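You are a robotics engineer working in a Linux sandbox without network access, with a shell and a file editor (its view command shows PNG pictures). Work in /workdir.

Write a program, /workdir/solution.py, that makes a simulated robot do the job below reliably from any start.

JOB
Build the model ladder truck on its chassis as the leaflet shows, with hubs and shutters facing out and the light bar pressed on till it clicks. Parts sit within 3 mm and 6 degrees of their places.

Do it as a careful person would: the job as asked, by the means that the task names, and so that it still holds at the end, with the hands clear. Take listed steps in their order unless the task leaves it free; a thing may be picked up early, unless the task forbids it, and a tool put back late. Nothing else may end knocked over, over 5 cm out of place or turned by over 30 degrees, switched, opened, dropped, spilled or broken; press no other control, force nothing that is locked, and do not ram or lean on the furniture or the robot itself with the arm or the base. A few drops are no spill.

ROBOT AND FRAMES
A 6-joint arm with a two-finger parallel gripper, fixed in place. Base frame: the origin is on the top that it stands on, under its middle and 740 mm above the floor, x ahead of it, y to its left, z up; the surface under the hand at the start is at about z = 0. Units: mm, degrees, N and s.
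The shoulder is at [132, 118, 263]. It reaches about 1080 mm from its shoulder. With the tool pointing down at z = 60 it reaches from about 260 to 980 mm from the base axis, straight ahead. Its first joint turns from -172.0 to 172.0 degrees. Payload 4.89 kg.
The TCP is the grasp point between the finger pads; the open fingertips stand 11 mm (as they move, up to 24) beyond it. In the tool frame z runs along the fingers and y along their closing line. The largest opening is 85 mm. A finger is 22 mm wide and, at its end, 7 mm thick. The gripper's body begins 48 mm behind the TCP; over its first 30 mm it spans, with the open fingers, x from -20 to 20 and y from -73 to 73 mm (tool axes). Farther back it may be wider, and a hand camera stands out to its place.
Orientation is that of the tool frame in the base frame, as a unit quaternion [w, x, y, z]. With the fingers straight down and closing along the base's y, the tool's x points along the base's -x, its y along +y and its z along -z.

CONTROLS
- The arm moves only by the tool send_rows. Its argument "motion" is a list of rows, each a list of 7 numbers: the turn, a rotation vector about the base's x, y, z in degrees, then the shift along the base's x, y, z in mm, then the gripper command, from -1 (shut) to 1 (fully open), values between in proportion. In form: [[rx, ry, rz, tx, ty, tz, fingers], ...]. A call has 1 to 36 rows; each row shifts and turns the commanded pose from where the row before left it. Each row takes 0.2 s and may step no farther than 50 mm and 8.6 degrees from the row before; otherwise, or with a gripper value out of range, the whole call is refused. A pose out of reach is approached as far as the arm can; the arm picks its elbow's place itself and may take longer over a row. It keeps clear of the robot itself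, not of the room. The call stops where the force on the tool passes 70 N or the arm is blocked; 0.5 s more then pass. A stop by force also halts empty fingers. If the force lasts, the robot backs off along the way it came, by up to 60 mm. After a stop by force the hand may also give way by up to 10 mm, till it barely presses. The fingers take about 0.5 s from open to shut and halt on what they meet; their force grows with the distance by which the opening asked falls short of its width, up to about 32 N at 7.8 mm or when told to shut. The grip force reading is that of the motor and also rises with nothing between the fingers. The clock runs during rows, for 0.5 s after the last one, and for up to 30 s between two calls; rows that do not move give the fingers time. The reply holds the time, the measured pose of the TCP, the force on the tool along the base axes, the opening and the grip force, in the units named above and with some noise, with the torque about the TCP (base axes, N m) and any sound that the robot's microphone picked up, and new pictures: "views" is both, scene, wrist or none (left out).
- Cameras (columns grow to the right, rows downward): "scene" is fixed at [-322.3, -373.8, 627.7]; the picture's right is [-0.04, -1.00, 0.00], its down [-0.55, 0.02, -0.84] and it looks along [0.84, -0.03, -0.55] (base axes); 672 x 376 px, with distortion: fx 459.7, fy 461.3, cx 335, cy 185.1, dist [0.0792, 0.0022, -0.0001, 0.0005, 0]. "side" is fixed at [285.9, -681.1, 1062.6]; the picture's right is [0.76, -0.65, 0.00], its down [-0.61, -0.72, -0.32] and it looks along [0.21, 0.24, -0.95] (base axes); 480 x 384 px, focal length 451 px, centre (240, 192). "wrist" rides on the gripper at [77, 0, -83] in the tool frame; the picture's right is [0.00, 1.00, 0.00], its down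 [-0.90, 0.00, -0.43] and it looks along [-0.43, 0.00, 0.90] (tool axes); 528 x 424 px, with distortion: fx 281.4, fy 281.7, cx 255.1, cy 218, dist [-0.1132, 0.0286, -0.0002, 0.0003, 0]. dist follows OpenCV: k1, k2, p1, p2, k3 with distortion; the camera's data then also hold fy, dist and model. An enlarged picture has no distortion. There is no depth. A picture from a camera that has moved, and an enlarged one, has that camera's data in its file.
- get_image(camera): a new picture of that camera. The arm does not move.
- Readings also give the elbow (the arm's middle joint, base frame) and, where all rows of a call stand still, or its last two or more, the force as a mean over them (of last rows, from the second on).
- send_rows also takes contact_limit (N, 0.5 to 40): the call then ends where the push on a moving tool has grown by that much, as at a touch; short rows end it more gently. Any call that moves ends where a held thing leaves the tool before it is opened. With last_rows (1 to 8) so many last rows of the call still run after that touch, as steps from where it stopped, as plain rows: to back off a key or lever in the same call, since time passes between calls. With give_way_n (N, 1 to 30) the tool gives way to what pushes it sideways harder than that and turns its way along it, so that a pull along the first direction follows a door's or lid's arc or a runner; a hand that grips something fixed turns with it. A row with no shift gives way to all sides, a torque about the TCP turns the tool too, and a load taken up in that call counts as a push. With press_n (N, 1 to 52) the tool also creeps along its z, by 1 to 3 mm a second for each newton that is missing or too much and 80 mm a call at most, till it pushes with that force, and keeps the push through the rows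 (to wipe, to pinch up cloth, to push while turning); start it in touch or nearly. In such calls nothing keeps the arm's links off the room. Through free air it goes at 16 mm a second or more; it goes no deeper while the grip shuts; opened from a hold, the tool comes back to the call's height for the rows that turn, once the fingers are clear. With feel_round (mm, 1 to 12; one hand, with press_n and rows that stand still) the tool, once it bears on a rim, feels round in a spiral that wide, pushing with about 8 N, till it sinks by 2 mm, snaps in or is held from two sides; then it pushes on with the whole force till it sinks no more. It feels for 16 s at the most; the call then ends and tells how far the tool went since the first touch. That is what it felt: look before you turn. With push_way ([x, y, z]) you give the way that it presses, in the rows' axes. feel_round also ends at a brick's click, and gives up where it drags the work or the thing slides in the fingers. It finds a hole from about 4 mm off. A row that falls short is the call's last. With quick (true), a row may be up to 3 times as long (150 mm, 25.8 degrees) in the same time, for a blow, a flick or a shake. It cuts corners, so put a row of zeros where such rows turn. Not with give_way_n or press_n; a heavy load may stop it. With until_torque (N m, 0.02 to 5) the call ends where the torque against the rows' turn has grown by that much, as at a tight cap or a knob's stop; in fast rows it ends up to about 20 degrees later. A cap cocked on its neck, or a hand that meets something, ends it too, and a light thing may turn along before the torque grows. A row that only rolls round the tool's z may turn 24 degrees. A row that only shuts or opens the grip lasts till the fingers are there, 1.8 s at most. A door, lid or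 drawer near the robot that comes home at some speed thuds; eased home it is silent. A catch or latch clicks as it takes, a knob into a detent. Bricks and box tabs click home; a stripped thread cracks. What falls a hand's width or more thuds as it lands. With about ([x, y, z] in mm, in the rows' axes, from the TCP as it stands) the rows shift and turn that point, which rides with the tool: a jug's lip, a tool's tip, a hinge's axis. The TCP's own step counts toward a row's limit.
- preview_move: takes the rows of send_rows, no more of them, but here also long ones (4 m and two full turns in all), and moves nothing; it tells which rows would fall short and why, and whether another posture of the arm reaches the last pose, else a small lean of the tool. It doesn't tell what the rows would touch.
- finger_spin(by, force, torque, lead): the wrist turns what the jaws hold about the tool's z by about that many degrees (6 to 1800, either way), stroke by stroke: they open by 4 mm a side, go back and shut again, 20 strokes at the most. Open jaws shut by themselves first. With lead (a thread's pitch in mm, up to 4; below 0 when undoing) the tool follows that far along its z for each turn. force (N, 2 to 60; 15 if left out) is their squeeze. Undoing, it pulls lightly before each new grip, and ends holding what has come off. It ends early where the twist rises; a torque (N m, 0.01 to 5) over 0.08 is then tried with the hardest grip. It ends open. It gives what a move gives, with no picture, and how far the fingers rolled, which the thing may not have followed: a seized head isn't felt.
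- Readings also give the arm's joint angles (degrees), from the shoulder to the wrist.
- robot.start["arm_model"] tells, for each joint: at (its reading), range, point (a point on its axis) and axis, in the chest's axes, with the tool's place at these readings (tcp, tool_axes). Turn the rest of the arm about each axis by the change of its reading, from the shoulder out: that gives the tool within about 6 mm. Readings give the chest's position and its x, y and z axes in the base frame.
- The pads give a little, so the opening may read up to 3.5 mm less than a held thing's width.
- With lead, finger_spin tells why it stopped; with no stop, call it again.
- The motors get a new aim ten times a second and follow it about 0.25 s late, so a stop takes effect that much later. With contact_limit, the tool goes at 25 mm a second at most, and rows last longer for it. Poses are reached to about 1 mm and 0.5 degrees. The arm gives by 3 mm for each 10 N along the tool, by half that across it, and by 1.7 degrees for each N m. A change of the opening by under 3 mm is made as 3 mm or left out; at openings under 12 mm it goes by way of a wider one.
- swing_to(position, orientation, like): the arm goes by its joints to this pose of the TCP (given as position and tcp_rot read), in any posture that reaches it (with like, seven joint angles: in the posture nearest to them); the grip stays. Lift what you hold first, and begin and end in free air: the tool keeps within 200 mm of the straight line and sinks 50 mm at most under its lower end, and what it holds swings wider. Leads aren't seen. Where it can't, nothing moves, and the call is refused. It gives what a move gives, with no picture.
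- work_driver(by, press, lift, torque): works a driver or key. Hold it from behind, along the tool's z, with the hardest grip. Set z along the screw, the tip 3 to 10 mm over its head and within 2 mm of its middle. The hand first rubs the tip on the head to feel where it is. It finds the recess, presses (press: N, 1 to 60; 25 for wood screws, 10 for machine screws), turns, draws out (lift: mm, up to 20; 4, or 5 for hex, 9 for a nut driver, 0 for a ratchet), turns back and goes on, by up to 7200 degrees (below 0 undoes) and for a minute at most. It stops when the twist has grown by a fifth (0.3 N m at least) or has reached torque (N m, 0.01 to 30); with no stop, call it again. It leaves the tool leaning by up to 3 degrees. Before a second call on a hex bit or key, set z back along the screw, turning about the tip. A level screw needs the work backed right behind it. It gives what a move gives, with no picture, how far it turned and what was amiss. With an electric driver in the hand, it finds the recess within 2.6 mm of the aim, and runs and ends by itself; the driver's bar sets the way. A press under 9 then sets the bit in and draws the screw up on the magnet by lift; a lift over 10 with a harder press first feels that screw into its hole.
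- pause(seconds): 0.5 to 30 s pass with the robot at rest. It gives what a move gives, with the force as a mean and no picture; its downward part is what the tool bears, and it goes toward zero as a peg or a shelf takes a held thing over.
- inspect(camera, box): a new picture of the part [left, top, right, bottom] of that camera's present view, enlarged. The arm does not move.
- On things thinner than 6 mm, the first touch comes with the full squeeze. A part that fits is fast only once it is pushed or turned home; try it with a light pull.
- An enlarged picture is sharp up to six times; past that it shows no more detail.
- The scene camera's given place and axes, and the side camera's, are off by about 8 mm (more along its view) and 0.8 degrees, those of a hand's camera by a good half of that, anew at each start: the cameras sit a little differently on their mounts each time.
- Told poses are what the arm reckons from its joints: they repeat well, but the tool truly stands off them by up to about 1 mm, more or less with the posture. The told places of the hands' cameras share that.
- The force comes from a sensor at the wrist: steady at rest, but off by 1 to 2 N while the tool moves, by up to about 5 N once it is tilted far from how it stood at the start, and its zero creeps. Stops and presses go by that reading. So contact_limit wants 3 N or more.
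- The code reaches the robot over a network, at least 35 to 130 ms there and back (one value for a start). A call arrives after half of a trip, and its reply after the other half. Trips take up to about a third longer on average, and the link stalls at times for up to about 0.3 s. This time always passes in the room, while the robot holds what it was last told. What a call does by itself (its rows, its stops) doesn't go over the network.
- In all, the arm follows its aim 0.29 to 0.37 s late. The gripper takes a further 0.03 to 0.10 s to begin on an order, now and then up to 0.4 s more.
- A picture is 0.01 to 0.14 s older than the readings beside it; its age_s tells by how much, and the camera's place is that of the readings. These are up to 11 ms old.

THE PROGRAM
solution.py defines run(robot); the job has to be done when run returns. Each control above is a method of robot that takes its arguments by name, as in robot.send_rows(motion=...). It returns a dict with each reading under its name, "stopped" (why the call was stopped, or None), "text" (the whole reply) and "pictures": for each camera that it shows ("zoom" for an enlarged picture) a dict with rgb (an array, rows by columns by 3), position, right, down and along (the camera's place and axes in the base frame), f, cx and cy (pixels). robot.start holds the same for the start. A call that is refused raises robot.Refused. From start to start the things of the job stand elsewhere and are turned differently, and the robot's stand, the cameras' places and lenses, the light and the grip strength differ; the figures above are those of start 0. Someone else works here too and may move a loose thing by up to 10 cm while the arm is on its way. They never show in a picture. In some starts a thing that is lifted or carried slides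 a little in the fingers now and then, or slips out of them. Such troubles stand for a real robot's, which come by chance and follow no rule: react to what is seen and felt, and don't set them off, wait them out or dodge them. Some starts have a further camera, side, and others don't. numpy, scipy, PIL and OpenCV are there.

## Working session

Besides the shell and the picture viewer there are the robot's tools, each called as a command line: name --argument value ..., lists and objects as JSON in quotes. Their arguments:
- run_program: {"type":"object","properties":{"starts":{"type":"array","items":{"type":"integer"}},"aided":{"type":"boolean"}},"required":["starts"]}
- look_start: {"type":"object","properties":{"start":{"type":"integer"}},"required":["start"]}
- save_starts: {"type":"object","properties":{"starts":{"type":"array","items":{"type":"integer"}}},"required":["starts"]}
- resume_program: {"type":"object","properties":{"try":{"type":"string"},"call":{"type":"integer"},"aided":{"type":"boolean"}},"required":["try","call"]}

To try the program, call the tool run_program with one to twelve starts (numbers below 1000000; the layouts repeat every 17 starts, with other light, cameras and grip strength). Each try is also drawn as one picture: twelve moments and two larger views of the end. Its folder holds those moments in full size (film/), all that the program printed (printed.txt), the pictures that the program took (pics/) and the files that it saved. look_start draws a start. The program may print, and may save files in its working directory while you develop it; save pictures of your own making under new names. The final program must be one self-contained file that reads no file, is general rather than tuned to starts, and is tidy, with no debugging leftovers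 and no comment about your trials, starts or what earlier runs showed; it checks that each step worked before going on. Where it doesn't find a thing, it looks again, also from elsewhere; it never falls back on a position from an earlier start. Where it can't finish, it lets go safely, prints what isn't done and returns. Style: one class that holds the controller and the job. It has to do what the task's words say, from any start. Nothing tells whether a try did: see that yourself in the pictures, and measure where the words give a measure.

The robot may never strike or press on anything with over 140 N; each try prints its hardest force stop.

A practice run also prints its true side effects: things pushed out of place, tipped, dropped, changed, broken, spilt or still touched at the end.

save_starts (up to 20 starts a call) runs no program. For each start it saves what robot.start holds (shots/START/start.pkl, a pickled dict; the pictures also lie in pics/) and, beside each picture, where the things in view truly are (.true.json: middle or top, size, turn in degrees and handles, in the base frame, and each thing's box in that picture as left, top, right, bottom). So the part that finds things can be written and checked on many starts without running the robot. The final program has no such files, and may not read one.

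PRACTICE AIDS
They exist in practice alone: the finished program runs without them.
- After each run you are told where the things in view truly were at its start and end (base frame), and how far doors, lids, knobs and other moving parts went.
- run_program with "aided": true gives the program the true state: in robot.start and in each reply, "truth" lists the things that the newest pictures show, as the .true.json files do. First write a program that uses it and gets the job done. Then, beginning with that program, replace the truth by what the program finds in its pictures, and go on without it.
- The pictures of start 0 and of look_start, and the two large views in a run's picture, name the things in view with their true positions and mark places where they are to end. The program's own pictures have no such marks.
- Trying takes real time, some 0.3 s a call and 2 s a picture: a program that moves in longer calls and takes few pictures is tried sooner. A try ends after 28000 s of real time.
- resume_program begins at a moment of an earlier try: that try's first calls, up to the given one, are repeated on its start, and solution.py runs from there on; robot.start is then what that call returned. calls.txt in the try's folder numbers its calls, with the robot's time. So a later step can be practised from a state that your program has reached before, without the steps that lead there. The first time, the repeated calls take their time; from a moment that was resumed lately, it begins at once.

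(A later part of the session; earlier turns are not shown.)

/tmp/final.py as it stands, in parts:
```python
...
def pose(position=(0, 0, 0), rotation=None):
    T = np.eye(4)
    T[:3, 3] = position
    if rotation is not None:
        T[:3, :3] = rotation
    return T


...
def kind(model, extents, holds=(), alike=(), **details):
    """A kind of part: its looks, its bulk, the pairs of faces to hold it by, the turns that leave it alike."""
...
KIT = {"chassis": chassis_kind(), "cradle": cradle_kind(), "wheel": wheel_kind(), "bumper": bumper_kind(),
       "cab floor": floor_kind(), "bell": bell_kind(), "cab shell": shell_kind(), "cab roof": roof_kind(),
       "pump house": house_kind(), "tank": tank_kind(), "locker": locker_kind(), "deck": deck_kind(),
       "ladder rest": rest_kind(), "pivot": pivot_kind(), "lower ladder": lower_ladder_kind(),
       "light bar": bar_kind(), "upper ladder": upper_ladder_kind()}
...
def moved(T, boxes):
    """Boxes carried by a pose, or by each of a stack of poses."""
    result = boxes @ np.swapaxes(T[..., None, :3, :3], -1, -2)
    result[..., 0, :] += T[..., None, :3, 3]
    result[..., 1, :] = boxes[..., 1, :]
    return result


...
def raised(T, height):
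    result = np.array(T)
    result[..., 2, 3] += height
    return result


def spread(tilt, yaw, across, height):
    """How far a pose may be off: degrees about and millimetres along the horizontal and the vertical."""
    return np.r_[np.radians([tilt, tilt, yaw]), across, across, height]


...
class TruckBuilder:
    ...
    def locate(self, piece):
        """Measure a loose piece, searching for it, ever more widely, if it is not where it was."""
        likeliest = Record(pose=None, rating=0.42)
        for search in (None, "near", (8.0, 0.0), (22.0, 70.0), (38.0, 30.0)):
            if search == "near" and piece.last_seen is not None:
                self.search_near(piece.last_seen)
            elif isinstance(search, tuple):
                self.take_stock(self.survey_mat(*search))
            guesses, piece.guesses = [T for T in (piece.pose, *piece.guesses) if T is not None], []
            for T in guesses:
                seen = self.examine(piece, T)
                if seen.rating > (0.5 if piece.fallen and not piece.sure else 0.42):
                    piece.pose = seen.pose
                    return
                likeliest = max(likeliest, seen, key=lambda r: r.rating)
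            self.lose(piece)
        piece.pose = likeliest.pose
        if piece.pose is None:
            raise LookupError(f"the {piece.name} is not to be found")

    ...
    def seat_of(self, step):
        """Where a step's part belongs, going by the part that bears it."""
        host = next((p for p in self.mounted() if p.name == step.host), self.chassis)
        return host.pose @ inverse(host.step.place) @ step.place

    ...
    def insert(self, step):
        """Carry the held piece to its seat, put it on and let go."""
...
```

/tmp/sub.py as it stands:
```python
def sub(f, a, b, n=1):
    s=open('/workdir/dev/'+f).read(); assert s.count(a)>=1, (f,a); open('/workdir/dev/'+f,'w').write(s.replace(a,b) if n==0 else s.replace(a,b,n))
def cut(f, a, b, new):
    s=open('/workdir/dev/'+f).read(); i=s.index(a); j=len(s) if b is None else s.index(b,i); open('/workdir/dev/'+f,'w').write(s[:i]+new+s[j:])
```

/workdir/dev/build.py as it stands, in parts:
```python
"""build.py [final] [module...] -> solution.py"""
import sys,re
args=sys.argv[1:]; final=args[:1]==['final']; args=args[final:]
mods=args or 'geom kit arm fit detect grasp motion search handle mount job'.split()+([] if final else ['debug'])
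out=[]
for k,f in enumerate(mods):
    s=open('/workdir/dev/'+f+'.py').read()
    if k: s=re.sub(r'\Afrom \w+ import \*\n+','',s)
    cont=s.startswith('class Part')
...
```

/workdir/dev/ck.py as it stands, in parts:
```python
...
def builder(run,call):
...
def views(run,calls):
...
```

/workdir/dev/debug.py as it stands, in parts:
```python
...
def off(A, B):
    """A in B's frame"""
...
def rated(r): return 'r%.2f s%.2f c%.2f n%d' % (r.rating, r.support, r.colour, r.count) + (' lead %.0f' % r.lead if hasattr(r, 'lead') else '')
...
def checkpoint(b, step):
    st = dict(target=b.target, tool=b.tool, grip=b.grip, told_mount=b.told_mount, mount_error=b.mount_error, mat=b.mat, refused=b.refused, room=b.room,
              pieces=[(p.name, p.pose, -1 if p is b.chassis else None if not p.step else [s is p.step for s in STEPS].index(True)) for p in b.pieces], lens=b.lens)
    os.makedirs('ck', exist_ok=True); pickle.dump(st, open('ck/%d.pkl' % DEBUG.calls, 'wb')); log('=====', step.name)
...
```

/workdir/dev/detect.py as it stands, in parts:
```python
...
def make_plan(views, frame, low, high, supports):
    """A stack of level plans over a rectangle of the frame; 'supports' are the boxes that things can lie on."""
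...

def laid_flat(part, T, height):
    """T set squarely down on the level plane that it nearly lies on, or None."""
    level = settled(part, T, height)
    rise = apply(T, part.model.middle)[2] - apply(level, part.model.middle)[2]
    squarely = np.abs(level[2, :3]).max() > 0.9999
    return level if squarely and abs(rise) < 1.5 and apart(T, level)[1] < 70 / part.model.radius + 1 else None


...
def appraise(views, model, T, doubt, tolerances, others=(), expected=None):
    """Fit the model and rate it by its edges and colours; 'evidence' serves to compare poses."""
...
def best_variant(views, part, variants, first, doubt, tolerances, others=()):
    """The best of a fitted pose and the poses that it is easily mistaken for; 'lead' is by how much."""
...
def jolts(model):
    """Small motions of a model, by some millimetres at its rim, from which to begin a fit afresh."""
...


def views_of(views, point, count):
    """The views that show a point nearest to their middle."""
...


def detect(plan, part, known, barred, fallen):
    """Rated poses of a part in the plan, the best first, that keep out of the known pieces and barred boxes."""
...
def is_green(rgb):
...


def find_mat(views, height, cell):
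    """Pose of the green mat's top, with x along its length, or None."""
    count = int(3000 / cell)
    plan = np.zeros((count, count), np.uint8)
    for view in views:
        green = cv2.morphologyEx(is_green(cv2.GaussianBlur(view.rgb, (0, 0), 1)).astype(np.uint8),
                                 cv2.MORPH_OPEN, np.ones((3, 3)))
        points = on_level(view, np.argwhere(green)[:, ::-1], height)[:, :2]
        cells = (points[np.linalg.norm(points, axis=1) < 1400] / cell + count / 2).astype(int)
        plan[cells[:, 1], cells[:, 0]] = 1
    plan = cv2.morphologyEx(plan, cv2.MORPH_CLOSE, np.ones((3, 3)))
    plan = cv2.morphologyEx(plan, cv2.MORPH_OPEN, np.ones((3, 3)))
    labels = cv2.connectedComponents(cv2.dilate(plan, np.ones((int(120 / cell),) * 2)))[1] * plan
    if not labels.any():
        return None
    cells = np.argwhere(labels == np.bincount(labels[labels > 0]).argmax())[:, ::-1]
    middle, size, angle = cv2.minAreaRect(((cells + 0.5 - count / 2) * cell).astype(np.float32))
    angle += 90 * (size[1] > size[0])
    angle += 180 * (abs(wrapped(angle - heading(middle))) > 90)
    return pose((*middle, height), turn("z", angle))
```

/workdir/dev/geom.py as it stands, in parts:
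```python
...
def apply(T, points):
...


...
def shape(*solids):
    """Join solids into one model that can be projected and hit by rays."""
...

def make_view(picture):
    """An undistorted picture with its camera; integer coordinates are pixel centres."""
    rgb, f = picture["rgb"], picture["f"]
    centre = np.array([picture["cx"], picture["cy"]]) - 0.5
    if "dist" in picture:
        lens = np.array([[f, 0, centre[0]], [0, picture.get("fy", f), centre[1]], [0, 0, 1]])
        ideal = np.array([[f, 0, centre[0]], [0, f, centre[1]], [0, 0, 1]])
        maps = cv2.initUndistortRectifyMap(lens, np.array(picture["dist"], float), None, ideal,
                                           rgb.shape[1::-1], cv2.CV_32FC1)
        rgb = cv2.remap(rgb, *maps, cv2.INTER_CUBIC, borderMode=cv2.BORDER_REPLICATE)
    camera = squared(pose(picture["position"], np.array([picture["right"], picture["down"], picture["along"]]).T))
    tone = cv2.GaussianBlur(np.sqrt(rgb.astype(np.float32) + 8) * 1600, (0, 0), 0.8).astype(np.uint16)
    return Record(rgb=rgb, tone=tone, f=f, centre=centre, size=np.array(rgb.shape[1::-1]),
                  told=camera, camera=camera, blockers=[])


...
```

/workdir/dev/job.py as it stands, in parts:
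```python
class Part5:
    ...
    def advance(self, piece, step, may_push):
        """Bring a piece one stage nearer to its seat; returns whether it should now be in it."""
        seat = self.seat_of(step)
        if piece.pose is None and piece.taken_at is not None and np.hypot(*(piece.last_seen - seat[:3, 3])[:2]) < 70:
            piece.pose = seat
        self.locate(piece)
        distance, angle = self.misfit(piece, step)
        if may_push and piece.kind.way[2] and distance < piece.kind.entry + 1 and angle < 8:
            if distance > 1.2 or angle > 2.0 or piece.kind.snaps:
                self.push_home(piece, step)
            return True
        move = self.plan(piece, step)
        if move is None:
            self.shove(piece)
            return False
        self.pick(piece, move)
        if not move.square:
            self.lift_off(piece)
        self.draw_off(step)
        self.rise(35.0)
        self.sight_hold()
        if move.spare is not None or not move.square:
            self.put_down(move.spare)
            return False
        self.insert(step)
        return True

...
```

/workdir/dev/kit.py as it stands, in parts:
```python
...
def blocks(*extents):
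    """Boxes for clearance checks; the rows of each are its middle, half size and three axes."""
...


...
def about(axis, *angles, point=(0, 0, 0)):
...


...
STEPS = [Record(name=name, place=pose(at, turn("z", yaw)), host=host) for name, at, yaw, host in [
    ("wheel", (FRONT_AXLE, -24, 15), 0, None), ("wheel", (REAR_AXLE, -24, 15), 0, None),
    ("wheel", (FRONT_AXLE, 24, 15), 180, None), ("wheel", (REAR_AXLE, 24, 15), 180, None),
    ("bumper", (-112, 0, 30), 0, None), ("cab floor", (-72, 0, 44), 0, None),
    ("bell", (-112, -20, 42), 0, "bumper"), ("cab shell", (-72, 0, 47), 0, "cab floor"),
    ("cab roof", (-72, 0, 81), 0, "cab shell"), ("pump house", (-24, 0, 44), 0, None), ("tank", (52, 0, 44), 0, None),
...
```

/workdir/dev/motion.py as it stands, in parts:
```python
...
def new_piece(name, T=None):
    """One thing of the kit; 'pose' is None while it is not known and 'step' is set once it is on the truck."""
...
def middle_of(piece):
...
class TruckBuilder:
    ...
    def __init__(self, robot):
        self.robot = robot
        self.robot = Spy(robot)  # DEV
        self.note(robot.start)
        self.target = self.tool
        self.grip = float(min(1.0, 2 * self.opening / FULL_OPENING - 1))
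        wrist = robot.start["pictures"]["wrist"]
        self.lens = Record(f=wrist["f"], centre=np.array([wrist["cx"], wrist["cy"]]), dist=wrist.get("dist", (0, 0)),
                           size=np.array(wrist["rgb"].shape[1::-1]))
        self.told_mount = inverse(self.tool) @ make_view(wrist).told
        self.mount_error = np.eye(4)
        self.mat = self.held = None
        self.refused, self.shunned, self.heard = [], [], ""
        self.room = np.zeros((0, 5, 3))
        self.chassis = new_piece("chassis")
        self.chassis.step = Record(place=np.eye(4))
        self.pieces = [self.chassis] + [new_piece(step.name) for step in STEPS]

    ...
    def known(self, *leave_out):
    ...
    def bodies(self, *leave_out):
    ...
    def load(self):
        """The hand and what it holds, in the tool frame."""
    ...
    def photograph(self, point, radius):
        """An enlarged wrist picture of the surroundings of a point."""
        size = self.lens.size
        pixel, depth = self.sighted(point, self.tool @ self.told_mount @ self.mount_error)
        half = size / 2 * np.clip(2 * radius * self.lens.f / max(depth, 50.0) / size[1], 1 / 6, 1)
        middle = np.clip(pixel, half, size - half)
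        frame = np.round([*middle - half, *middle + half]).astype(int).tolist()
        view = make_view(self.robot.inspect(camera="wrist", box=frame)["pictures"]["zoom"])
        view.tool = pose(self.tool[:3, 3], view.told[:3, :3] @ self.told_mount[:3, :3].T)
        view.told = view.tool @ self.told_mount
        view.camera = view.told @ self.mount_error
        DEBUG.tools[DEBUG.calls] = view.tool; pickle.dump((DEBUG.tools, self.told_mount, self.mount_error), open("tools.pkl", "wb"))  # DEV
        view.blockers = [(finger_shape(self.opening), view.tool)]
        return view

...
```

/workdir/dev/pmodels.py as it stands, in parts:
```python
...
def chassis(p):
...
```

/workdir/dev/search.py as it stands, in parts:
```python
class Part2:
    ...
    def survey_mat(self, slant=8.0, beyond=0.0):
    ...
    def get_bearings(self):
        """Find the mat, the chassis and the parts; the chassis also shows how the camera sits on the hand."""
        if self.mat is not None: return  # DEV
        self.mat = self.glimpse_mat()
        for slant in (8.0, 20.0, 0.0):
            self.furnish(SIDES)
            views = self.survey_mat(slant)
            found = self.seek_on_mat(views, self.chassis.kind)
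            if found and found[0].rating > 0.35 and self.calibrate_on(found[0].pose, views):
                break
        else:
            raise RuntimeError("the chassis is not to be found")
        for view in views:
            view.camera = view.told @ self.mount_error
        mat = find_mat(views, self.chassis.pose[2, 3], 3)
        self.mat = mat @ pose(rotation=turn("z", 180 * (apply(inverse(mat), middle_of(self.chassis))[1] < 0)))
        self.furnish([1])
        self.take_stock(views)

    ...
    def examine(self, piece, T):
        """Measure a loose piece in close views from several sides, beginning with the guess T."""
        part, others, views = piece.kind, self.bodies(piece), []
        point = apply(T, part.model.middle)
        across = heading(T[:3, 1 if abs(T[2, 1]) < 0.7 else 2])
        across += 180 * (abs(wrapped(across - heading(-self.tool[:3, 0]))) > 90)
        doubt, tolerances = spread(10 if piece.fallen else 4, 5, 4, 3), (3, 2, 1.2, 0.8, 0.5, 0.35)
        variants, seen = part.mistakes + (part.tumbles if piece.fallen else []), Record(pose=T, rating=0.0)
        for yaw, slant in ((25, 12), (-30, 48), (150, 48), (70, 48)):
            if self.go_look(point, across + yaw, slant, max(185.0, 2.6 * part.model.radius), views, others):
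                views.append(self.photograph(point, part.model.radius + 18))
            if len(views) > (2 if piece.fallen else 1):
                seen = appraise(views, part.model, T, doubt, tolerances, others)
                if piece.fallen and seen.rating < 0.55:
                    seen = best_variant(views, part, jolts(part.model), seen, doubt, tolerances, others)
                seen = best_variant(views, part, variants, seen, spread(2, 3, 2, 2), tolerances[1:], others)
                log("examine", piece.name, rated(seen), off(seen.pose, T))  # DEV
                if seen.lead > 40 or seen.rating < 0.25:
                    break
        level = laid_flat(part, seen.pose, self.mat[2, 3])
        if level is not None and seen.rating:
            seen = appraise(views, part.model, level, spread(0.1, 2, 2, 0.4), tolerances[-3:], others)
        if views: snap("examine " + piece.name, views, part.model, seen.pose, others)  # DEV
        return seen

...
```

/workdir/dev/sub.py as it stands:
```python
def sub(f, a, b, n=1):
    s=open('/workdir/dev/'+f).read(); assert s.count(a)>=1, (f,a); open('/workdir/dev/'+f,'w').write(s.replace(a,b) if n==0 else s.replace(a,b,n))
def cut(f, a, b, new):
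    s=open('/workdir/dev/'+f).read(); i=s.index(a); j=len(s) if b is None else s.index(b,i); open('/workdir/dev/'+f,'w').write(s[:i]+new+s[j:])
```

```bash
cd /workdir && python - <<'E'
import sys; sys.path.insert(0,'dev')
from sub import *
sub('geom.py','''    tone = cv2.GaussianBlur(np.sqrt(rgb.astype(np.float32) + 8) * 1600, (0, 0), 0.8).astype(np.uint16)
    return Record(rgb=rgb, tone=tone, f=f, centre=centre, size=np.array(rgb.shape[1::-1]),
                  told=camera, camera=camera, blockers=[])
''','''    return brightened(Record(rgb=rgb, f=f, centre=centre, size=np.array(rgb.shape[1::-1]),
                             told=camera, camera=camera, blockers=[]), gain)


def brightened(view, gain):
    """A view with its colours scaled, and with the smoothed tones in which edges are sought."""
    rgb = np.minimum(view.rgb.astype(np.float32) * np.float32(gain), 255)
    tone = cv2.GaussianBlur(np.sqrt(rgb + 8) * 1600, (0, 0), 0.8).astype(np.uint16)
    return Record(**{**vars(view), "rgb": rgb.astype(np.uint8), "tone": tone})
''')
sub('geom.py','def make_view(picture):','def make_view(picture, gain=1.0):')
sub('detect.py','''def find_mat(views, height, cell):''','''def lack_of_light(views):
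    """By what factor the views have to be brightened for the mat to look as it does in fair light."""
    rgb = np.concatenate([view.rgb[::8, ::8].reshape(-1, 3) for view in views])
    green = rgb[is_green(rgb), 1]
    return float(np.clip(120 / (np.median(green) + 1), 1, 2)) if len(green) else 1.0


def find_mat(views, height, cell):''')
sub('motion.py','self.mount_error = np.eye(4)','self.mount_error, self.gain = np.eye(4), 1.0')
sub('motion.py','["pictures"]["zoom"])','["pictures"]["zoom"], self.gain)')
sub('search.py','''            views = self.survey_mat(slant)
            found = self.seek''','''            views = self.survey_mat(slant)
            gain = lack_of_light(views)
            views, self.gain = [brightened(view, gain) for view in views], self.gain * gain
            found = self.seek''')
sub('debug.py','lens=b.lens)','lens=b.lens, gain=b.gain)')
E
python dev/build.py && cat > dev/t_gain.py <<'E'
import sys,os; sys.path.insert(0,'/workdir/dev')
from ck import *
os.chdir('/tmp')
run='033_start211'; sv0=views(run,range(88))[:21]
print(lack_of_light(sv0))
for g in (1.0, lack_of_light(sv0)):
    b=builder(run,87); sv=[brightened(v,g) for v in sv0]
    print('gain',g,' '.join('%s %.2f'%(p.name[:6],appraise(views_of(sv,middle_of(p),4),p.kind.model,p.pose,spread(1,2,1.5,1),(1.5,.8),b.bodies(p)).rating) for p in b.pieces if p.pose is not None))
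    for n in (1148,):
        st=pickle.load(open('/workdir/runs/%s/stock_%d.pkl'%(run,n),'rb'))
        vs=[brightened(v,g) for v in st['views']]
        b.pieces=[new_piece(nm,T) for nm,T,_,_ in st['pieces']]; b.chassis=b.pieces[0]
        for p,(_,_,s,f) in zip(b.pieces,st['pieces']): p.step=s or None; p.fallen=f
        supports=np.concatenate([b.room[:1],moved(b.chassis.pose,b.chassis.kind.bulk[:1])])
        plan=make_plan(vs,b.mat,*st['more'],supports)
        f=detect(plan,KIT['upper ladder'],b.known(),b.room[:0],True)
        for r in f[:4]: print(rated(r),off(r.pose,b.chassis.pose))
E
python dev/t_gain.py
```

```text
1.4457831325301205
gain 1.0 chassi 0.78 wheel 0.64 wheel 0.63 wheel 0.58 wheel 0.59 bumper 0.70 cab fl 0.69 bell 0.66 cab sh 0.72 cab ro 0.68 pump h 0.72 tank 0.77 locker 0.83 locker 0.75 deck 0.66 ladder 0.70 pivot 0.73 lower  0.52 light  0.71 upper  0.60 cradle 0.58 cradle 0.55 cradle 0.56 cradle 0.51
r0.37 s0.62 c0.61 n586 [  23.51  140.87  -11.12    9.12  -98.43 -144.31]
r0.37 s0.60 c0.62 n598 [ 35.05 142.12 -11.07 -71.8   -5.8    6.2 ]
r0.32 s0.55 c0.59 n661 [  10.19  152.11   -7.19   -7.84  140.51 -102.52]
r0.30 s0.51 c0.59 n703 [ -7.1  149.97  -6.77 110.65   6.37   6.73]
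gain 1.4457831325301205 chassi 0.78 wheel 0.64 wheel 0.63 wheel 0.58 wheel 0.60 bumper 0.73 cab fl 0.70 bell 0.68 cab sh 0.73 cab ro 0.74 pump h 0.76 tank 0.78 locker 0.83 locker 0.78 deck 0.72 ladder 0.70 pivot 0.74 lower  0.70 light  0.73 upper  0.68 cradle 0.62 cradle 0.60 cradle 0.60 cradle 0.55
r0.55 s0.63 c0.87 n596 [  24.52  140.91  -10.88    9.12  -98.54 -144.25]
r0.50 s0.57 c0.88 n716 [ 25.4  154.03  -4.85  -6.54 142.78 -98.44]
r0.50 s0.57 c0.87 n630 [  9.63 138.53 -10.88 -70.01  -6.41   5.23]
r0.48 s0.56 c0.87 n663 [  15.84  152.87   -6.98   -7.42  140.39 -102.39]
```

```bash
cd /workdir && awk '$1>=1083' runs/033_start211/log.txt | cut -c1-170 | head -90
```

```text
1083   truck s0.64 n2901 [-0.15 -0.16  0.23 -0.04  0.06  0.02]
1083 check light bar r0.68 s0.76 c0.89 n305 lead inf [-0.07 -0.02  0.37 -0.21 -0.96 -0.37]
1083 ===== upper ladder
1089 examine upper ladder r0.54 s0.73 c0.74 n847 lead 73 [-0.01  0.05 -0.43  1.5  -0.38  0.04]
1089 plan w20+14 tip [-0.    0.    9.39] dir [ 0.  0. -1.] lean 0 cost 2.31  
1093 pick upper ladder r0.49 s0.76 c0.65 n451 [-0.25  0.05  0.09 -0.02  0.05  0.  ]
1099   shut 20.4 5.3 of 20.1 at [-0.59 -0.17 -0.24 -0.26  0.06 -0.31] [-0.2 -0.9 -0.3]
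1101   hold r0.59 s0.74 c0.80 n443 [-0.03  0.49 -0.25] [-0.29  0.11  0.19] 20.4
1104   hold r0.57 s0.66 c0.85 n438 [ 0.55 -0.05  0.77] [-0.    1.09  0.07] 20.4
1104   truck s0.76 n712 [-0.08  0.32 -0.07  0.05  0.02 -0.02]
1106    stopped: stopped in row 2: the held thing left the tool; the commanded pose is now the measured one
1106 TROUBLE the upper ladder has slipped out of the fingers
1117 examine upper ladder r0.32 s0.44 c0.72 n1068 lead 20 [ 7.88  1.7   5.83  6.26 -0.33 -0.94]
1121 examine upper ladder r0.32 s0.44 c0.74 n1010 lead 25 [ -0.99  -7.51   2.91  -0.57  55.8  170.39]
1148 search upper ladder True [0.29 0.25] [  0.15  89.46 130.17   0.25  -0.8    0.55]
1211 search upper ladder True [0.3  0.23 0.22 0.21] [  1.06 111.27 153.05   0.64   0.77   0.02]
1274 search upper ladder True [0.37 0.25] [ -3.55  85.5  112.07   0.01  -0.97   0.24]
1283 examine upper ladder r0.43 s0.68 c0.63 n889 lead 101 [-14.56   2.79  10.82 165.79   0.93   0.1 ]
1350 search upper ladder True [0.36] [-80.98 106.19 138.74  -0.53  -0.74   0.43]
1359 examine upper ladder r0.15 s0.19 c0.75 n981 lead 9 [  3.04  13.53   6.7    9.91 -45.59 171.44]
1359 plan w14+14 tip [-0.   -6.55  7.1 ] dir [0. 1. 0.] lean 0 cost 18.87 [-0.   -0.71  0.71 15.72] 
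1363 pick upper ladder r0.71 s0.77 c0.92 n113 [-0.73 -0.07  0.65  0.01  0.    0.03]
1369   shut 14.0 4.9 of 14.2 at [-0.16 -0.53  0.45  0.06  0.06  0.36] [-0.2 -0.5  0.3]
1372   hold r0.64 s0.71 c0.90 n66 [-0.54 -0.01  0.04] [0.   0.09 0.01] 14.0
1376   hold r0.54 s0.69 c0.78 n67 [0.05 0.75 0.03] [ 0.13 -0.04  0.28] 14.0
1379 put down upper ladder 0 1.21 [-0.3 -0.8 -1.1]
1390 examine upper ladder r0.46 s0.65 c0.70 n1224 lead 87 [-0.29 -7.06 -1.15  8.38 -0.   -0.12]
1390 plan w20+14 tip [9.   0.   9.39] dir [ 0.  0. -1.] lean 8 cost 2.97  
1394 pick upper ladder r0.30 s0.65 c0.46 n460 [-0.56  0.44  0.24 -0.01  0.18  0.  ]
1394 TROUBLE the upper ladder is not where it was
1404 examine upper ladder r0.46 s0.66 c0.71 n1232 lead 89 [ 0.25 -1.53  1.29 -8.18 -0.13 -0.05]
1404 plan w20+14 tip [9.   0.   9.39] dir [ 0.  0. -1.] lean 0 cost 2.82  
1408 pick upper ladder r0.44 s0.75 c0.59 n493 [-0.62 -0.02  0.17 -0.11  0.08  0.08]
1414   shut 20.4 5.3 of 20.1 at [ 0.36 -0.47 -0.35  0.14  0.14 -0.05] [-0.5 -0.5  0.6]
1416   hold r0.57 s0.74 c0.77 n427 [ 0.01  0.42 -0.2 ] [-0.23  0.    0.19] 20.4
1419   hold r0.58 s0.68 c0.85 n434 [-0.02 -0.24  0.21] [0.2  0.44 0.  ] 20.4
1419   truck s0.74 n694 [ 0.14 -0.06  0.35  0.03  0.01  0.  ]
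1424   hold r0.55 s0.66 c0.83 n427 [ 0.07  0.1  -0.05] [-0.03 -0.3   0.09] 20.4
1424   truck s0.75 n1347 [-0.13  0.12 -0.08 -0.05  0.01  0.04]
1427   touch, short -0.43 [-0.2 -0.5  0.8] [-0.57  0.59  0.42  0.03 -0.13  0.09]
1428   pushed, short -0.53 [-0.4 -0.3  1.2] [-0.64  0.66  0.52 -0.14  0.07  0.09]
1428   centre [-0.71 -0.15]
1435   truck s0.64 n2434 [-0.07  0.05 -0.44  0.09 -0.13 -0.06]
1435 check upper ladder r0.47 s0.66 c0.71 n713 lead 20 [ 0.13 -0.63 -0.7   0.03 -0.21 -0.16]
1435 ===== end
1447   truck s0.60 n7900 [ 0.55  0.1   0.22  0.15 -0.16  0.16]
1447 final wheel r0.49 s0.54 c0.91 n148 [ 0.01 -0.72 -0.14  0.44  0.01  0.01] [ 0.01 -0.72 -0.14]
1447 final wheel r0.59 s0.62 c0.96 n92 [-0.49 -0.01 -0.07  0.23 -0.02 -0.02] [-0.49 -0.01 -0.07]
1447 final wheel r0.57 s0.59 c0.97 n88 [-0.13 -0.11 -0.08  0.32 -0.01 -0.17] [-0.13 -0.11 -0.08]
1447 final wheel r0.60 s0.63 c0.95 n95 [-0.32  0.09 -0.04  0.2  -0.01 -0.04] [-0.32  0.09 -0.04]
1447 final bell r0.64 s0.72 c0.88 n106 [-0.11  0.49 -0.12 -0.02  0.05 -0.08] [-0.52  0.54 -0.09]
1447 final locker r0.49 s0.73 c0.67 n374 [-0.5   1.25 -1.22 -0.13 -0.83 -0.87] [-0.5   1.25 -1.22]
1447 final locker r0.45 s0.67 c0.67 n349 [-0.67  0.46 -0.9   0.34  0.99  0.62] [-0.67  0.46 -0.9 ]
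1447 final ladder rest r0.68 s0.68 c1.00 n179 [-1.06 -0.09 -0.1   0.32 -0.02  0.18] [-0.79 -0.03 -0.09]
1447 final pivot r0.71 s0.75 c0.95 n211 [-0.67 -0.85  0.14  0.03  0.53 -0.36] [-0.88  0.24  0.1 ]
1447 final light bar r0.71 s0.77 c0.92 n237 [ 0.02  0.18  0.68 -0.07  0.23 -0.44] [ 0.35 -0.11  0.81]
1447 final upper ladder r0.58 s0.80 c0.73 n859 [-0.81 -1.22 -0.22 -0.36 -0.05 -0.15] [-1.05 -1.25 -0.04]
1449 END real 2292 s
```

```bash
cd /workdir && cat > dev/t_gain.py <<'E'
import sys,os; sys.path.insert(0,'/workdir/dev')
from ck import *
os.chdir('/tmp')
run='033_start211'; g=1.45
b=builder(run,87)
for n in (1148,1211):
    st=pickle.load(open('/workdir/runs/%s/stock_%d.pkl'%(run,n),'rb'))
    vs=[brightened(v,g) for v in st['views']]
    b.pieces=[new_piece(nm,T) for nm,T,_,_ in st['pieces']]; b.chassis=b.pieces[0]
    for p,(_,_,s,f) in zip(b.pieces,st['pieces']): p.step=s or None; p.fallen=f
    supports=np.concatenate([b.room[:1],moved(b.chassis.pose,b.chassis.kind.bulk[:1])])
    plan=make_plan(vs,b.mat,*st['more'],supports)
    leaflet = moved(b.mat, blocks((215, (200, 400), (-20, 100))))
    f=detect(plan,KIT['upper ladder'],b.known(),leaflet,True)
    for r in f[:4]: print(n,rated(r),off(r.pose,b.chassis.pose))
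vs=[brightened(v,g) for v in views(run,range(1107,1122))]; print([v.call for v in vs])
lo=[p for p in b.pieces if p.name=='lower ladder'][0]; part=KIT['upper ladder']; seat=lo.pose@pose((0,0,2))
print(part.model.low,part.model.high,len(part.tumbles),len(part.faces))
ims=[v.rgb[:,:,::-1] for v in vs]; cv2.imwrite('/tmp/m.png',np.vstack([np.hstack([cv2.resize(i,(528,424)) for i in ims[k:k+2]]) for k in (0,2)]))
E
python dev/t_gain.py; grep -n "tumbles" dev/kit.py
```

```text
1148 r0.36 s0.51 c0.70 n1521 [ -0.66   8.75 130.56  13.76 -79.89 147.26]
1148 r0.35 s0.58 c0.61 n284 [ 59.74 -33.12  18.91  89.71  -0.25   0.43]
1211 r0.40 s0.82 c0.49 n250 [ -6.1   30.48 154.25  86.79 -23.97  24.21]
[1111, 1114, 1117, 1121]
[-80.35 -10.05   0.  ] [80.35 10.05 14.2 ] 3 4
33:def tumbles(bulk):
45:    record.faces, record.tumbles = distinct(FACES, record.alike), tumbles(record.bulk)
```

View /tmp/m.png

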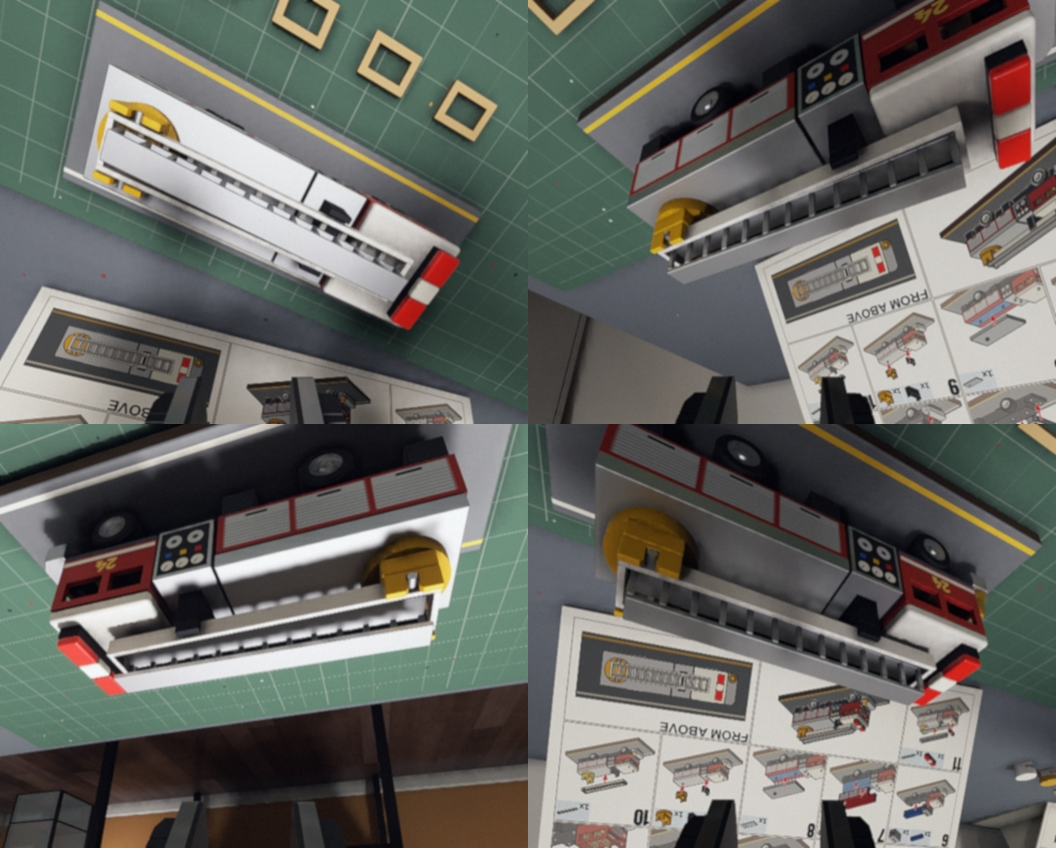

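```bash
cd /workdir && grep -n "def about" -A6 dev/geom.py dev/kit.py; python - <<'E'
import sys; sys.path.insert(0,'dev')
from sub import *
sub('detect.py','''def laid_flat(part, T, height):''','''def toppled(part, T):
    """The poses of a part that has fallen over from T on to one side or the other."""
    sides = [T @ motion for motion in about("x", 90, -90, point=part.model.middle)]
    return [raised(S, apply(T, part.model.corners)[:, 2].min() - apply(S, part.model.corners)[:, 2].min()) for S in sides]


def laid_flat(part, T, height):''')
sub('job.py','''            piece.pose = seat
        self.locate''','''            piece.pose, piece.guesses = seat, toppled(piece.kind, seat)
        self.locate''')
E
python dev/build.py && cat > dev/t_gain.py <<'E'
import sys,os; sys.path.insert(0,'/workdir/dev')
from ck import *
os.chdir('/tmp')
run='033_start211'; g=1.45
b=builder(run,1083)
vs=[brightened(v,g) for v in views(run,range(1107,1122))]
p=[p for p in b.pieces if p.name=='upper ladder'][0]; part=p.kind; seat=b.seat_of(STEPS[-1]); others=b.bodies(p)
doubt, tolerances = spread(10, 5, 4, 3), (3, 2, 1.2, 0.8, 0.5, 0.35)
for T in [seat,*toppled(part,seat)]:
    V=vs[:3]
    seen=appraise(V,part.model,T,doubt,tolerances,others); print('first',rated(seen),off(seen.pose,seat))
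    if seen.rating<.55: seen=best_variant(V,part,jolts(part.model),seen,doubt,tolerances,others); print(' jolt',rated(seen),off(seen.pose,seat))
    seen=best_variant(V,part,part.mistakes+part.tumbles,seen,spread(2,3,2,2),tolerances[1:],others); print(' var',rated(seen),off(seen.pose,seat))
E
python dev/t_gain.py
```

```text
dev/kit.py:51:def about(axis, *angles, point=(0, 0, 0)):
dev/kit.py-52-    return [pose(point - turn(axis, a) @ point, turn(axis, a)) for a in angles]
dev/kit.py-53-
dev/kit.py-54-
dev/kit.py-55-def chassis_kind():
dev/kit.py-56-    base, frame, nose = (145, 55, (0, 14)), ((-102, 110), 17, (23.5, 44)), ((-121, -100), 17, (23.5, 30))
dev/kit.py-57-    outriggers = [((x - 9, x + 9), (17 * k, 29 * k), (28, 44)) for x in (5, 99) for k in SIDES]
first r0.34 s0.43 c0.79 n989 [-1.09  0.94  4.75  0.8  -0.1  -0.95]
 jolt r0.35 s0.43 c0.81 n1100 lead 13 [-4.35  2.19  6.01  6.06  0.17 -1.58]
 var r0.37 s0.46 c0.81 n1074 lead 9 [ -3.91   2.01   5.66  -0.44  -9.86 178.8 ]
first r0.46 s0.63 c0.72 n849 [-0.68  7.22 10.26 89.67 -1.04 -0.78]
 jolt r0.46 s0.63 c0.72 n849 lead 35 [-0.68  7.22 10.26 89.67 -1.04 -0.78]
 var r0.52 s0.70 c0.74 n908 lead 88 [ -1.41  -6.94  10.39 -90.47   0.72  -1.01]
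first r0.52 s0.70 c0.74 n906 [ -1.42  -6.94  10.39 -90.48   0.72  -1.01]
 jolt r0.52 s0.71 c0.74 n904 lead 72 [ -1.41  -6.94  10.4  -90.49   0.72  -1.01]
 var r0.52 s0.71 c0.74 n904 lead 56 [ -1.41  -6.94  10.4  -90.49   0.72  -1.01]
```

```bash
cd /workdir && python - <<'E'
import sys; sys.path.insert(0,'dev')
from sub import *
sub('search.py','''                if seen.rating > (0.5 if piece.fallen and not piece.sure else 0.42):
''','''                if seen.rating > 0.5 or (seen.rating > 0.42 and (piece.sure or not piece.fallen or seen.support > 0.67)):
''')
sub('detect.py','''    sides = [T @ motion for motion in about("x", 90, -90, point=part.model.middle)]
    return [raised(S, apply(T, part.model.corners)[:, 2].min() - apply(S, part.model.corners)[:, 2].min()) for S in sides]
''','''    def lowest(place):
        return apply(place, part.model.corners)[:, 2].min()
    return [raised(T @ tip, lowest(T) - lowest(T @ tip)) for tip in about("x", 90, -90, point=part.model.middle)]
''')
E
python dev/lint.py; awk 'length>120' /tmp/final.py; python dev/build.py; grep -n "^RESUME\|^DROP" solution.py | cut -c1-60
```

```text
2382 lines; unused ['__init__']
classes ['TruckBuilder']
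undefined set()
fields never read set()
1838 121 if seen.rating > 0.5 or (seen.rating > 0.42 and (piece.sure or not piece.fallen or seen.support > 0.67)):
                if seen.rating > 0.5 or (seen.rating > 0.42 and (piece.sure or not piece.fallen or seen.support > 0.67)):
2480:DROP = 0.0
2495:RESUME = None
```

```bash
cd /workdir && python - <<'E'
import sys; sys.path.insert(0,'dev')
from sub import *
sub('search.py','''                if seen.rating > 0.5 or (seen.rating > 0.42 and (piece.sure or not piece.fallen or seen.support > 0.67)):
''','''                if seen.rating > (0.42 if piece.sure or not piece.fallen or seen.support > 0.67 else 0.5):
''')
sub('search.py','Record(pose=T, rating=0.0)','Record(pose=T, rating=0, support=0)')
E
python dev/lint.py; python dev/build.py; python -c "import solution"
```

```text
2382 lines; unused ['__init__']
classes ['TruckBuilder']
undefined set()
fields never read set()
```

run_program --starts '[3400,3402,3404,3406,3407,3412]' --aided false

```text
start 3400: the program ran to its end; ended at 1226 s after 879 calls; force stops 0; side effects: none; picture: runs/036_start3400/film.png
truly, at the start (base frame, mm): model truck chassis middle [590.0, -358.0, 34.0], turned -45.0 degrees; model wheel middle [450.0, -364.0, 23.0], turned -45.0 degrees; model wheel middle [494.0, -408.0, 23.0], turned -45.0 degrees; model wheel middle [538.0, -452.0, 23.0], turned -45.0 degrees; model wheel middle [582.0, -496.0, 23.0], turned -45.0 degrees; silver bumper middle [367.0, -85.0, 18.0], turned -142.0 degrees; cab floor middle [467.0, -180.0, 24.0], turned 180.0 degrees; red cab shell middle [385.0, -260.0, 28.0], turned -62.0 degrees; white cab roof middle [227.0, -309.0, 18.0], turned -110.0 degrees; silver pump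 house middle [195.0, -228.0, 30.0], turned 103.0 degrees; blue water tank middle [791.0, -503.0, 26.0], turned -45.0 degrees; red side locker middle [750.0, -544.0, 23.0], turned -45.0 degrees; red side locker middle [668.0, -575.0, 23.0], turned 62.0 degrees; silver top deck middle [714.0, -715.0, 17.0], turned 100.0 degrees; yellow ladder pivot middle [533.0, -604.0, 24.0], turned -31.0 degrees; black ladder rest middle [337.0, -106.0, 22.0], turned 40.0 degrees
truly, at the end (base frame, mm): model truck chassis middle [590.0, -358.0, 34.0], turned -45.0 degrees; model wheel middle [522.0, -323.0, 37.0], turned -45.0 degrees; model wheel middle [556.0, -290.0, 37.0], turned 135.0 degrees; model wheel middle [610.0, -411.0, 37.0], turned 135.0 degrees; model wheel middle [643.0, -378.0, 37.0], turned -45.0 degrees; silver bumper middle [511.0, -278.0, 48.0], turned -46.0 degrees; cab floor middle [539.0, -307.0, 68.0], turned -46.0 degrees; red cab shell middle [539.0, -307.0, 75.0], turned -46.0 degrees; white cab roof middle [539.0, -307.0, 99.0], turned -46.0 degrees; silver pump house middle [573.0, -341.0, 74.0], turned 135.0 degrees; blue water tank middle [627.0, -395.0, 70.0], turned -45.0 degrees; red side locker middle [611.0, -410.0, 67.0], turned -45.0 degrees; red side locker middle [642.0, -378.0, 67.0], turned 135.0 degrees; silver top deck middle [627.0, -395.0, 89.0], turned -45.0 degrees; yellow ladder pivot middle [649.0, -417.0, 105.0], turned -45.0 degrees; black ladder rest middle [573.0, -341.0, 102.0], turned 134.0 degrees
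The truck is built.

start 3402: the program ran to its end; ended at 1436 s after 915 calls; force stops 0; side effects: none; picture: runs/036_start3402/film.png
truly, at the start (base frame, mm): model truck chassis middle [590.0, -428.0, 34.0], turned -45.0 degrees; model wheel middle [450.0, -435.0, 23.0], turned -45.0 degrees; model wheel middle [494.0, -479.0, 23.0], turned -45.0 degrees; model wheel middle [538.0, -522.0, 23.0], turned -45.0 degrees; model wheel middle [582.0, -566.0, 23.0], turned -45.0 degrees; silver bumper middle [276.0, -219.0, 18.0], turned -19.0 degrees; cab floor middle [430.0, -257.0, 24.0], turned 89.0 degrees; red cab shell middle [347.0, -329.0, 28.0], turned -166.0 degrees; white cab roof middle [209.0, -337.0, 18.0], turned -132.0 degrees; silver pump house middle [278.0, -391.0, 30.0], turned 59.0 degrees; blue water tank middle [836.0, -659.0, 26.0], turned -139.0 degrees; red side locker middle [750.0, -614.0, 23.0], turned -45.0 degrees; red side locker middle [716.0, -648.0, 23.0], turned -45.0 degrees; silver top deck middle [667.0, -698.0, 17.0], turned -45.0 degrees; yellow ladder pivot middle [507.0, -674.0, 24.0], turned 172.0 degrees; black ladder rest middle [323.0, -445.0, 22.0], turned 1.0 degrees
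truly, at the end (base frame, mm): model truck chassis middle [590.0, -429.0, 34.0], turned -45.0 degrees; model wheel middle [522.0, -395.0, 37.0], turned -45.0 degrees; model wheel middle [556.0, -361.0, 37.0], turned 135.0 degrees; model wheel middle [609.0, -482.0, 37.0], turned 135.0 degrees; model wheel middle [643.0, -448.0, 37.0], turned -45.0 degrees; silver bumper middle [511.0, -349.0, 48.0], turned -45.0 degrees; cab floor middle [539.0, -378.0, 68.0], turned -45.0 degrees; red cab shell middle [539.0, -378.0, 75.0], turned -45.0 degrees; white cab roof middle [539.0, -378.0, 99.0], turned -45.0 degrees; silver pump house middle [573.0, -412.0, 74.0], turned -45.0 degrees; blue water tank middle [627.0, -465.0, 70.0], turned 135.0 degrees; red side locker middle [611.0, -481.0, 67.0], turned -45.0 degrees; red side locker middle [642.0, -450.0, 67.0], turned 135.0 degrees; silver top deck middle [627.0, -466.0, 89.0], turned -45.0 degrees; yellow ladder pivot middle [650.0, -489.0, 105.0], turned 135.0 degrees; black ladder rest middle [572.0, -412.0, 102.0], turned 135.0 degrees
The truck is built.

start 3404: the program ran to its end; ended at 1329 s after 956 calls; force stops 0; side effects: none; picture: runs/036_start3404/film.png
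truly, at the start (base frame, mm): model truck chassis middle [590.0, -358.0, 34.0], turned -45.0 degrees; model wheel middle [450.0, -364.0, 23.0], turned -45.0 degrees; model wheel middle [494.0, -408.0, 23.0], turned -45.0 degrees; model wheel middle [538.0, -452.0, 23.0], turned -45.0 degrees; model wheel middle [582.0, -496.0, 23.0], turned -45.0 degrees; silver bumper middle [368.0, -70.0, 18.0], turned 160.0 degrees; cab floor middle [446.0, -100.0, 24.0], turned -14.0 degrees; red cab shell middle [349.0, -228.0, 28.0], turned -45.0 degrees; white cab roof middle [194.0, -274.0, 18.0], turned 55.0 degrees; silver pump house middle [385.0, -375.0, 30.0], turned 135.0 degrees; blue water tank middle [804.0, -537.0, 26.0], turned -48.0 degrees; red side locker middle [833.0, -499.0, 23.0], turned -47.0 degrees; red side locker middle [768.0, -642.0, 23.0], turned -51.0 degrees; silver top deck middle [671.0, -722.0, 17.0], turned -71.0 degrees; yellow ladder pivot middle [308.0, -419.0, 24.0], turned -37.0 degrees; black ladder rest middle [346.0, -302.0, 22.0], turned -140.0 degrees
truly, at the end (base frame, mm): model truck chassis middle [590.0, -358.0, 34.0], turned -45.0 degrees; model wheel middle [522.0, -323.0, 37.0], turned -45.0 degrees; model wheel middle [557.0, -289.0, 37.0], turned 135.0 degrees; model wheel middle [610.0, -411.0, 37.0], turned 135.0 degrees; model wheel middle [643.0, -378.0, 37.0], turned -45.0 degrees; silver bumper middle [511.0, -278.0, 48.0], turned -46.0 degrees; cab floor middle [539.0, -307.0, 68.0], turned -45.0 degrees; red cab shell middle [539.0, -307.0, 75.0], turned -45.0 degrees; white cab roof middle [539.0, -307.0, 99.0], turned -46.0 degrees; silver pump house middle [573.0, -341.0, 74.0], turned 135.0 degrees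; blue water tank middle [626.0, -394.0, 70.0], turned -45.0 degrees; red side locker middle [642.0, -379.0, 67.0], turned 135.0 degrees; red side locker middle [611.0, -410.0, 67.0], turned -45.0 degrees; silver top deck middle [626.0, -394.0, 89.0], turned -45.0 degrees; yellow ladder pivot middle [648.0, -417.0, 105.0], turned -46.0 degrees; black ladder rest middle [573.0, -341.0, 102.0], turned 135.0 degrees
At the wheel: the wheel has slipped out of the fingers.
The truck is built.

start 3406: the program ran to its end; ended at 1834 s after 1246 calls; force stops 0; side effects: none; picture: runs/036_start3406/film.png
truly, at the start (base frame, mm): model truck chassis middle [770.0, 114.0, 34.0], turned 0.0 degrees; model wheel middle [676.0, 11.0, 23.0], turned 0.0 degrees; model wheel middle [738.0, 11.0, 23.0], turned 0.0 degrees; model wheel middle [800.0, 11.0, 23.0], turned 0.0 degrees; model wheel middle [862.0, 11.0, 23.0], turned 0.0 degrees; silver bumper middle [502.0, 207.0, 16.0], turned 34.0 degrees; cab floor middle [420.0, -54.0, 24.0], turned -180.0 degrees; red cab shell middle [526.0, 28.0, 28.0], turned -64.0 degrees; white cab roof middle [379.0, 112.0, 16.0], turned 75.0 degrees; silver pump house middle [463.0, 122.0, 30.0], turned 118.0 degrees; blue water tank middle [1080.0, 196.0, 26.0], turned 119.0 degrees; red side locker middle [944.0, 114.0, 23.0], turned -89.0 degrees; red side locker middle [1101.0, 42.0, 23.0], turned -3.0 degrees; silver top deck middle [1015.0, -22.0, 17.0], turned 0.0 degrees; yellow ladder pivot middle [993.0, -118.0, 24.0], turned -135.0 degrees; black ladder rest middle [564.0, -129.0, 22.0], turned -126.0 degrees
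truly, at the end (base frame, mm): model truck chassis middle [770.0, 114.0, 34.0], turned 0.0 degrees; model wheel middle [698.0, 90.0, 37.0], turned 0.0 degrees; model wheel middle [698.0, 137.0, 37.0], turned -180.0 degrees; model wheel middle [822.0, 90.0, 37.0], turned -180.0 degrees; model wheel middle [822.0, 138.0, 37.0], turned 0.0 degrees; silver bumper middle [658.0, 114.0, 48.0], turned 0.0 degrees; cab floor middle [698.0, 114.0, 68.0], turned 0.0 degrees; red cab shell middle [698.0, 114.0, 75.0], turned 1.0 degrees; white cab roof middle [697.0, 114.0, 99.0], turned 1.0 degrees; silver pump house middle [746.0, 114.0, 74.0], turned 180.0 degrees; blue water tank middle [823.0, 114.0, 70.0], turned -180.0 degrees; red side locker middle [822.0, 137.0, 67.0], turned -180.0 degrees; red side locker middle [822.0, 92.0, 67.0], turned 0.0 degrees; silver top deck middle [823.0, 114.0, 89.0], turned 0.0 degrees; yellow ladder pivot middle [854.0, 114.0, 105.0], turned -1.0 degrees; black ladder rest middle [746.0, 114.0, 102.0], turned -180.0 degrees
At the bumper: the bumper is not where it was.
At the locker: the locker has slipped out of the fingers.
At the locker: the locker has slipped out of the fingers.
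The truck is built.

start 3407: the program ran to its end; ended at 1669 s after 1137 calls; force stops 0; side effects: none; picture: runs/036_start3407/film.png
truly, at the start (base frame, mm): model truck chassis middle [661.0, -428.0, 34.0], turned -45.0 degrees; model wheel middle [521.0, -435.0, 23.0], turned -45.0 degrees; model wheel middle [565.0, -479.0, 23.0], turned -45.0 degrees; model wheel middle [609.0, -522.0, 23.0], turned -45.0 degrees; model wheel middle [653.0, -566.0, 23.0], turned -45.0 degrees; silver bumper middle [483.0, -346.0, 18.0], turned 98.0 degrees; cab floor middle [487.0, -232.0, 24.0], turned -45.0 degrees; red cab shell middle [420.0, -298.0, 28.0], turned -45.0 degrees; white cab roof middle [393.0, -467.0, 18.0], turned 88.0 degrees; silver pump house middle [353.0, -207.0, 30.0], turned 61.0 degrees; blue water tank middle [908.0, -611.0, 26.0], turned -41.0 degrees; red side locker middle [821.0, -614.0, 23.0], turned -45.0 degrees; red side locker middle [826.0, -723.0, 23.0], turned 48.0 degrees; silver top deck middle [718.0, -696.0, 17.0], turned -137.0 degrees; yellow ladder pivot middle [604.0, -663.0, 24.0], turned -71.0 degrees; black ladder rest middle [284.0, -349.0, 22.0], turned -61.0 degrees
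truly, at the end (base frame, mm): model truck chassis middle [661.0, -428.0, 34.0], turned -45.0 degrees; model wheel middle [593.0, -395.0, 37.0], turned -45.0 degrees; model wheel middle [627.0, -361.0, 37.0], turned 135.0 degrees; model wheel middle [681.0, -482.0, 37.0], turned 135.0 degrees; model wheel middle [714.0, -449.0, 37.0], turned -45.0 degrees; silver bumper middle [581.0, -349.0, 48.0], turned -46.0 degrees; cab floor middle [609.0, -378.0, 68.0], turned -45.0 degrees; red cab shell middle [609.0, -377.0, 75.0], turned -45.0 degrees; white cab roof middle [609.0, -377.0, 99.0], turned -45.0 degrees; silver pump house middle [644.0, -411.0, 74.0], turned 135.0 degrees; blue water tank middle [697.0, -465.0, 70.0], turned -45.0 degrees; red side locker middle [713.0, -449.0, 67.0], turned 135.0 degrees; red side locker middle [682.0, -480.0, 67.0], turned -45.0 degrees; silver top deck middle [697.0, -465.0, 89.0], turned -45.0 degrees; yellow ladder pivot middle [720.0, -488.0, 105.0], turned -45.0 degrees; black ladder rest middle [644.0, -411.0, 102.0], turned 135.0 degrees
The truck is built.

start 3412: the program ran to its end; ended at 1514 s after 1052 calls; force stops 0; side effects: none; picture: runs/036_start3412/film.png
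truly, at the start (base frame, mm): model truck chassis middle [625.0, -393.0, 34.0], turned -45.0 degrees; model wheel middle [486.0, -399.0, 23.0], turned -45.0 degrees; model wheel middle [530.0, -443.0, 23.0], turned -45.0 degrees; model wheel middle [573.0, -487.0, 23.0], turned -45.0 degrees; model wheel middle [617.0, -531.0, 23.0], turned -45.0 degrees; silver bumper middle [462.0, -191.0, 18.0], turned 18.0 degrees; cab floor middle [344.0, -247.0, 24.0], turned -87.0 degrees; red cab shell middle [216.0, -305.0, 28.0], turned 25.0 degrees; white cab roof middle [383.0, -123.0, 18.0], turned -29.0 degrees; silver pump house middle [415.0, -323.0, 30.0], turned -105.0 degrees; blue water tank middle [818.0, -532.0, 26.0], turned -54.0 degrees; red side locker middle [786.0, -579.0, 23.0], turned -45.0 degrees; red side locker middle [877.0, -626.0, 23.0], turned 51.0 degrees; silver top deck middle [697.0, -693.0, 17.0], turned -87.0 degrees; yellow ladder pivot middle [561.0, -658.0, 24.0], turned 109.0 degrees; black ladder rest middle [523.0, -139.0, 7.0], turned 167.0 degrees
truly, at the end (base frame, mm): model truck chassis middle [625.0, -393.0, 34.0], turned -45.0 degrees; model wheel middle [558.0, -359.0, 37.0], turned -45.0 degrees; model wheel middle [591.0, -326.0, 37.0], turned 135.0 degrees; model wheel middle [645.0, -447.0, 37.0], turned 135.0 degrees; model wheel middle [679.0, -413.0, 37.0], turned -45.0 degrees; silver bumper middle [546.0, -314.0, 48.0], turned -47.0 degrees; cab floor middle [574.0, -342.0, 68.0], turned -45.0 degrees; red cab shell middle [574.0, -343.0, 75.0], turned -45.0 degrees; white cab roof middle [574.0, -342.0, 99.0], turned -45.0 degrees; silver pump house middle [608.0, -377.0, 74.0], turned 135.0 degrees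; blue water tank middle [662.0, -430.0, 70.0], turned -45.0 degrees; red side locker middle [646.0, -446.0, 67.0], turned -45.0 degrees; red side locker middle [678.0, -414.0, 67.0], turned 135.0 degrees; silver top deck middle [661.0, -430.0, 89.0], turned -45.0 degrees; yellow ladder pivot middle [683.0, -453.0, 105.0], turned 135.0 degrees; black ladder rest middle [608.0, -377.0, 102.0], turned 135.0 degrees
The truck is built.
```

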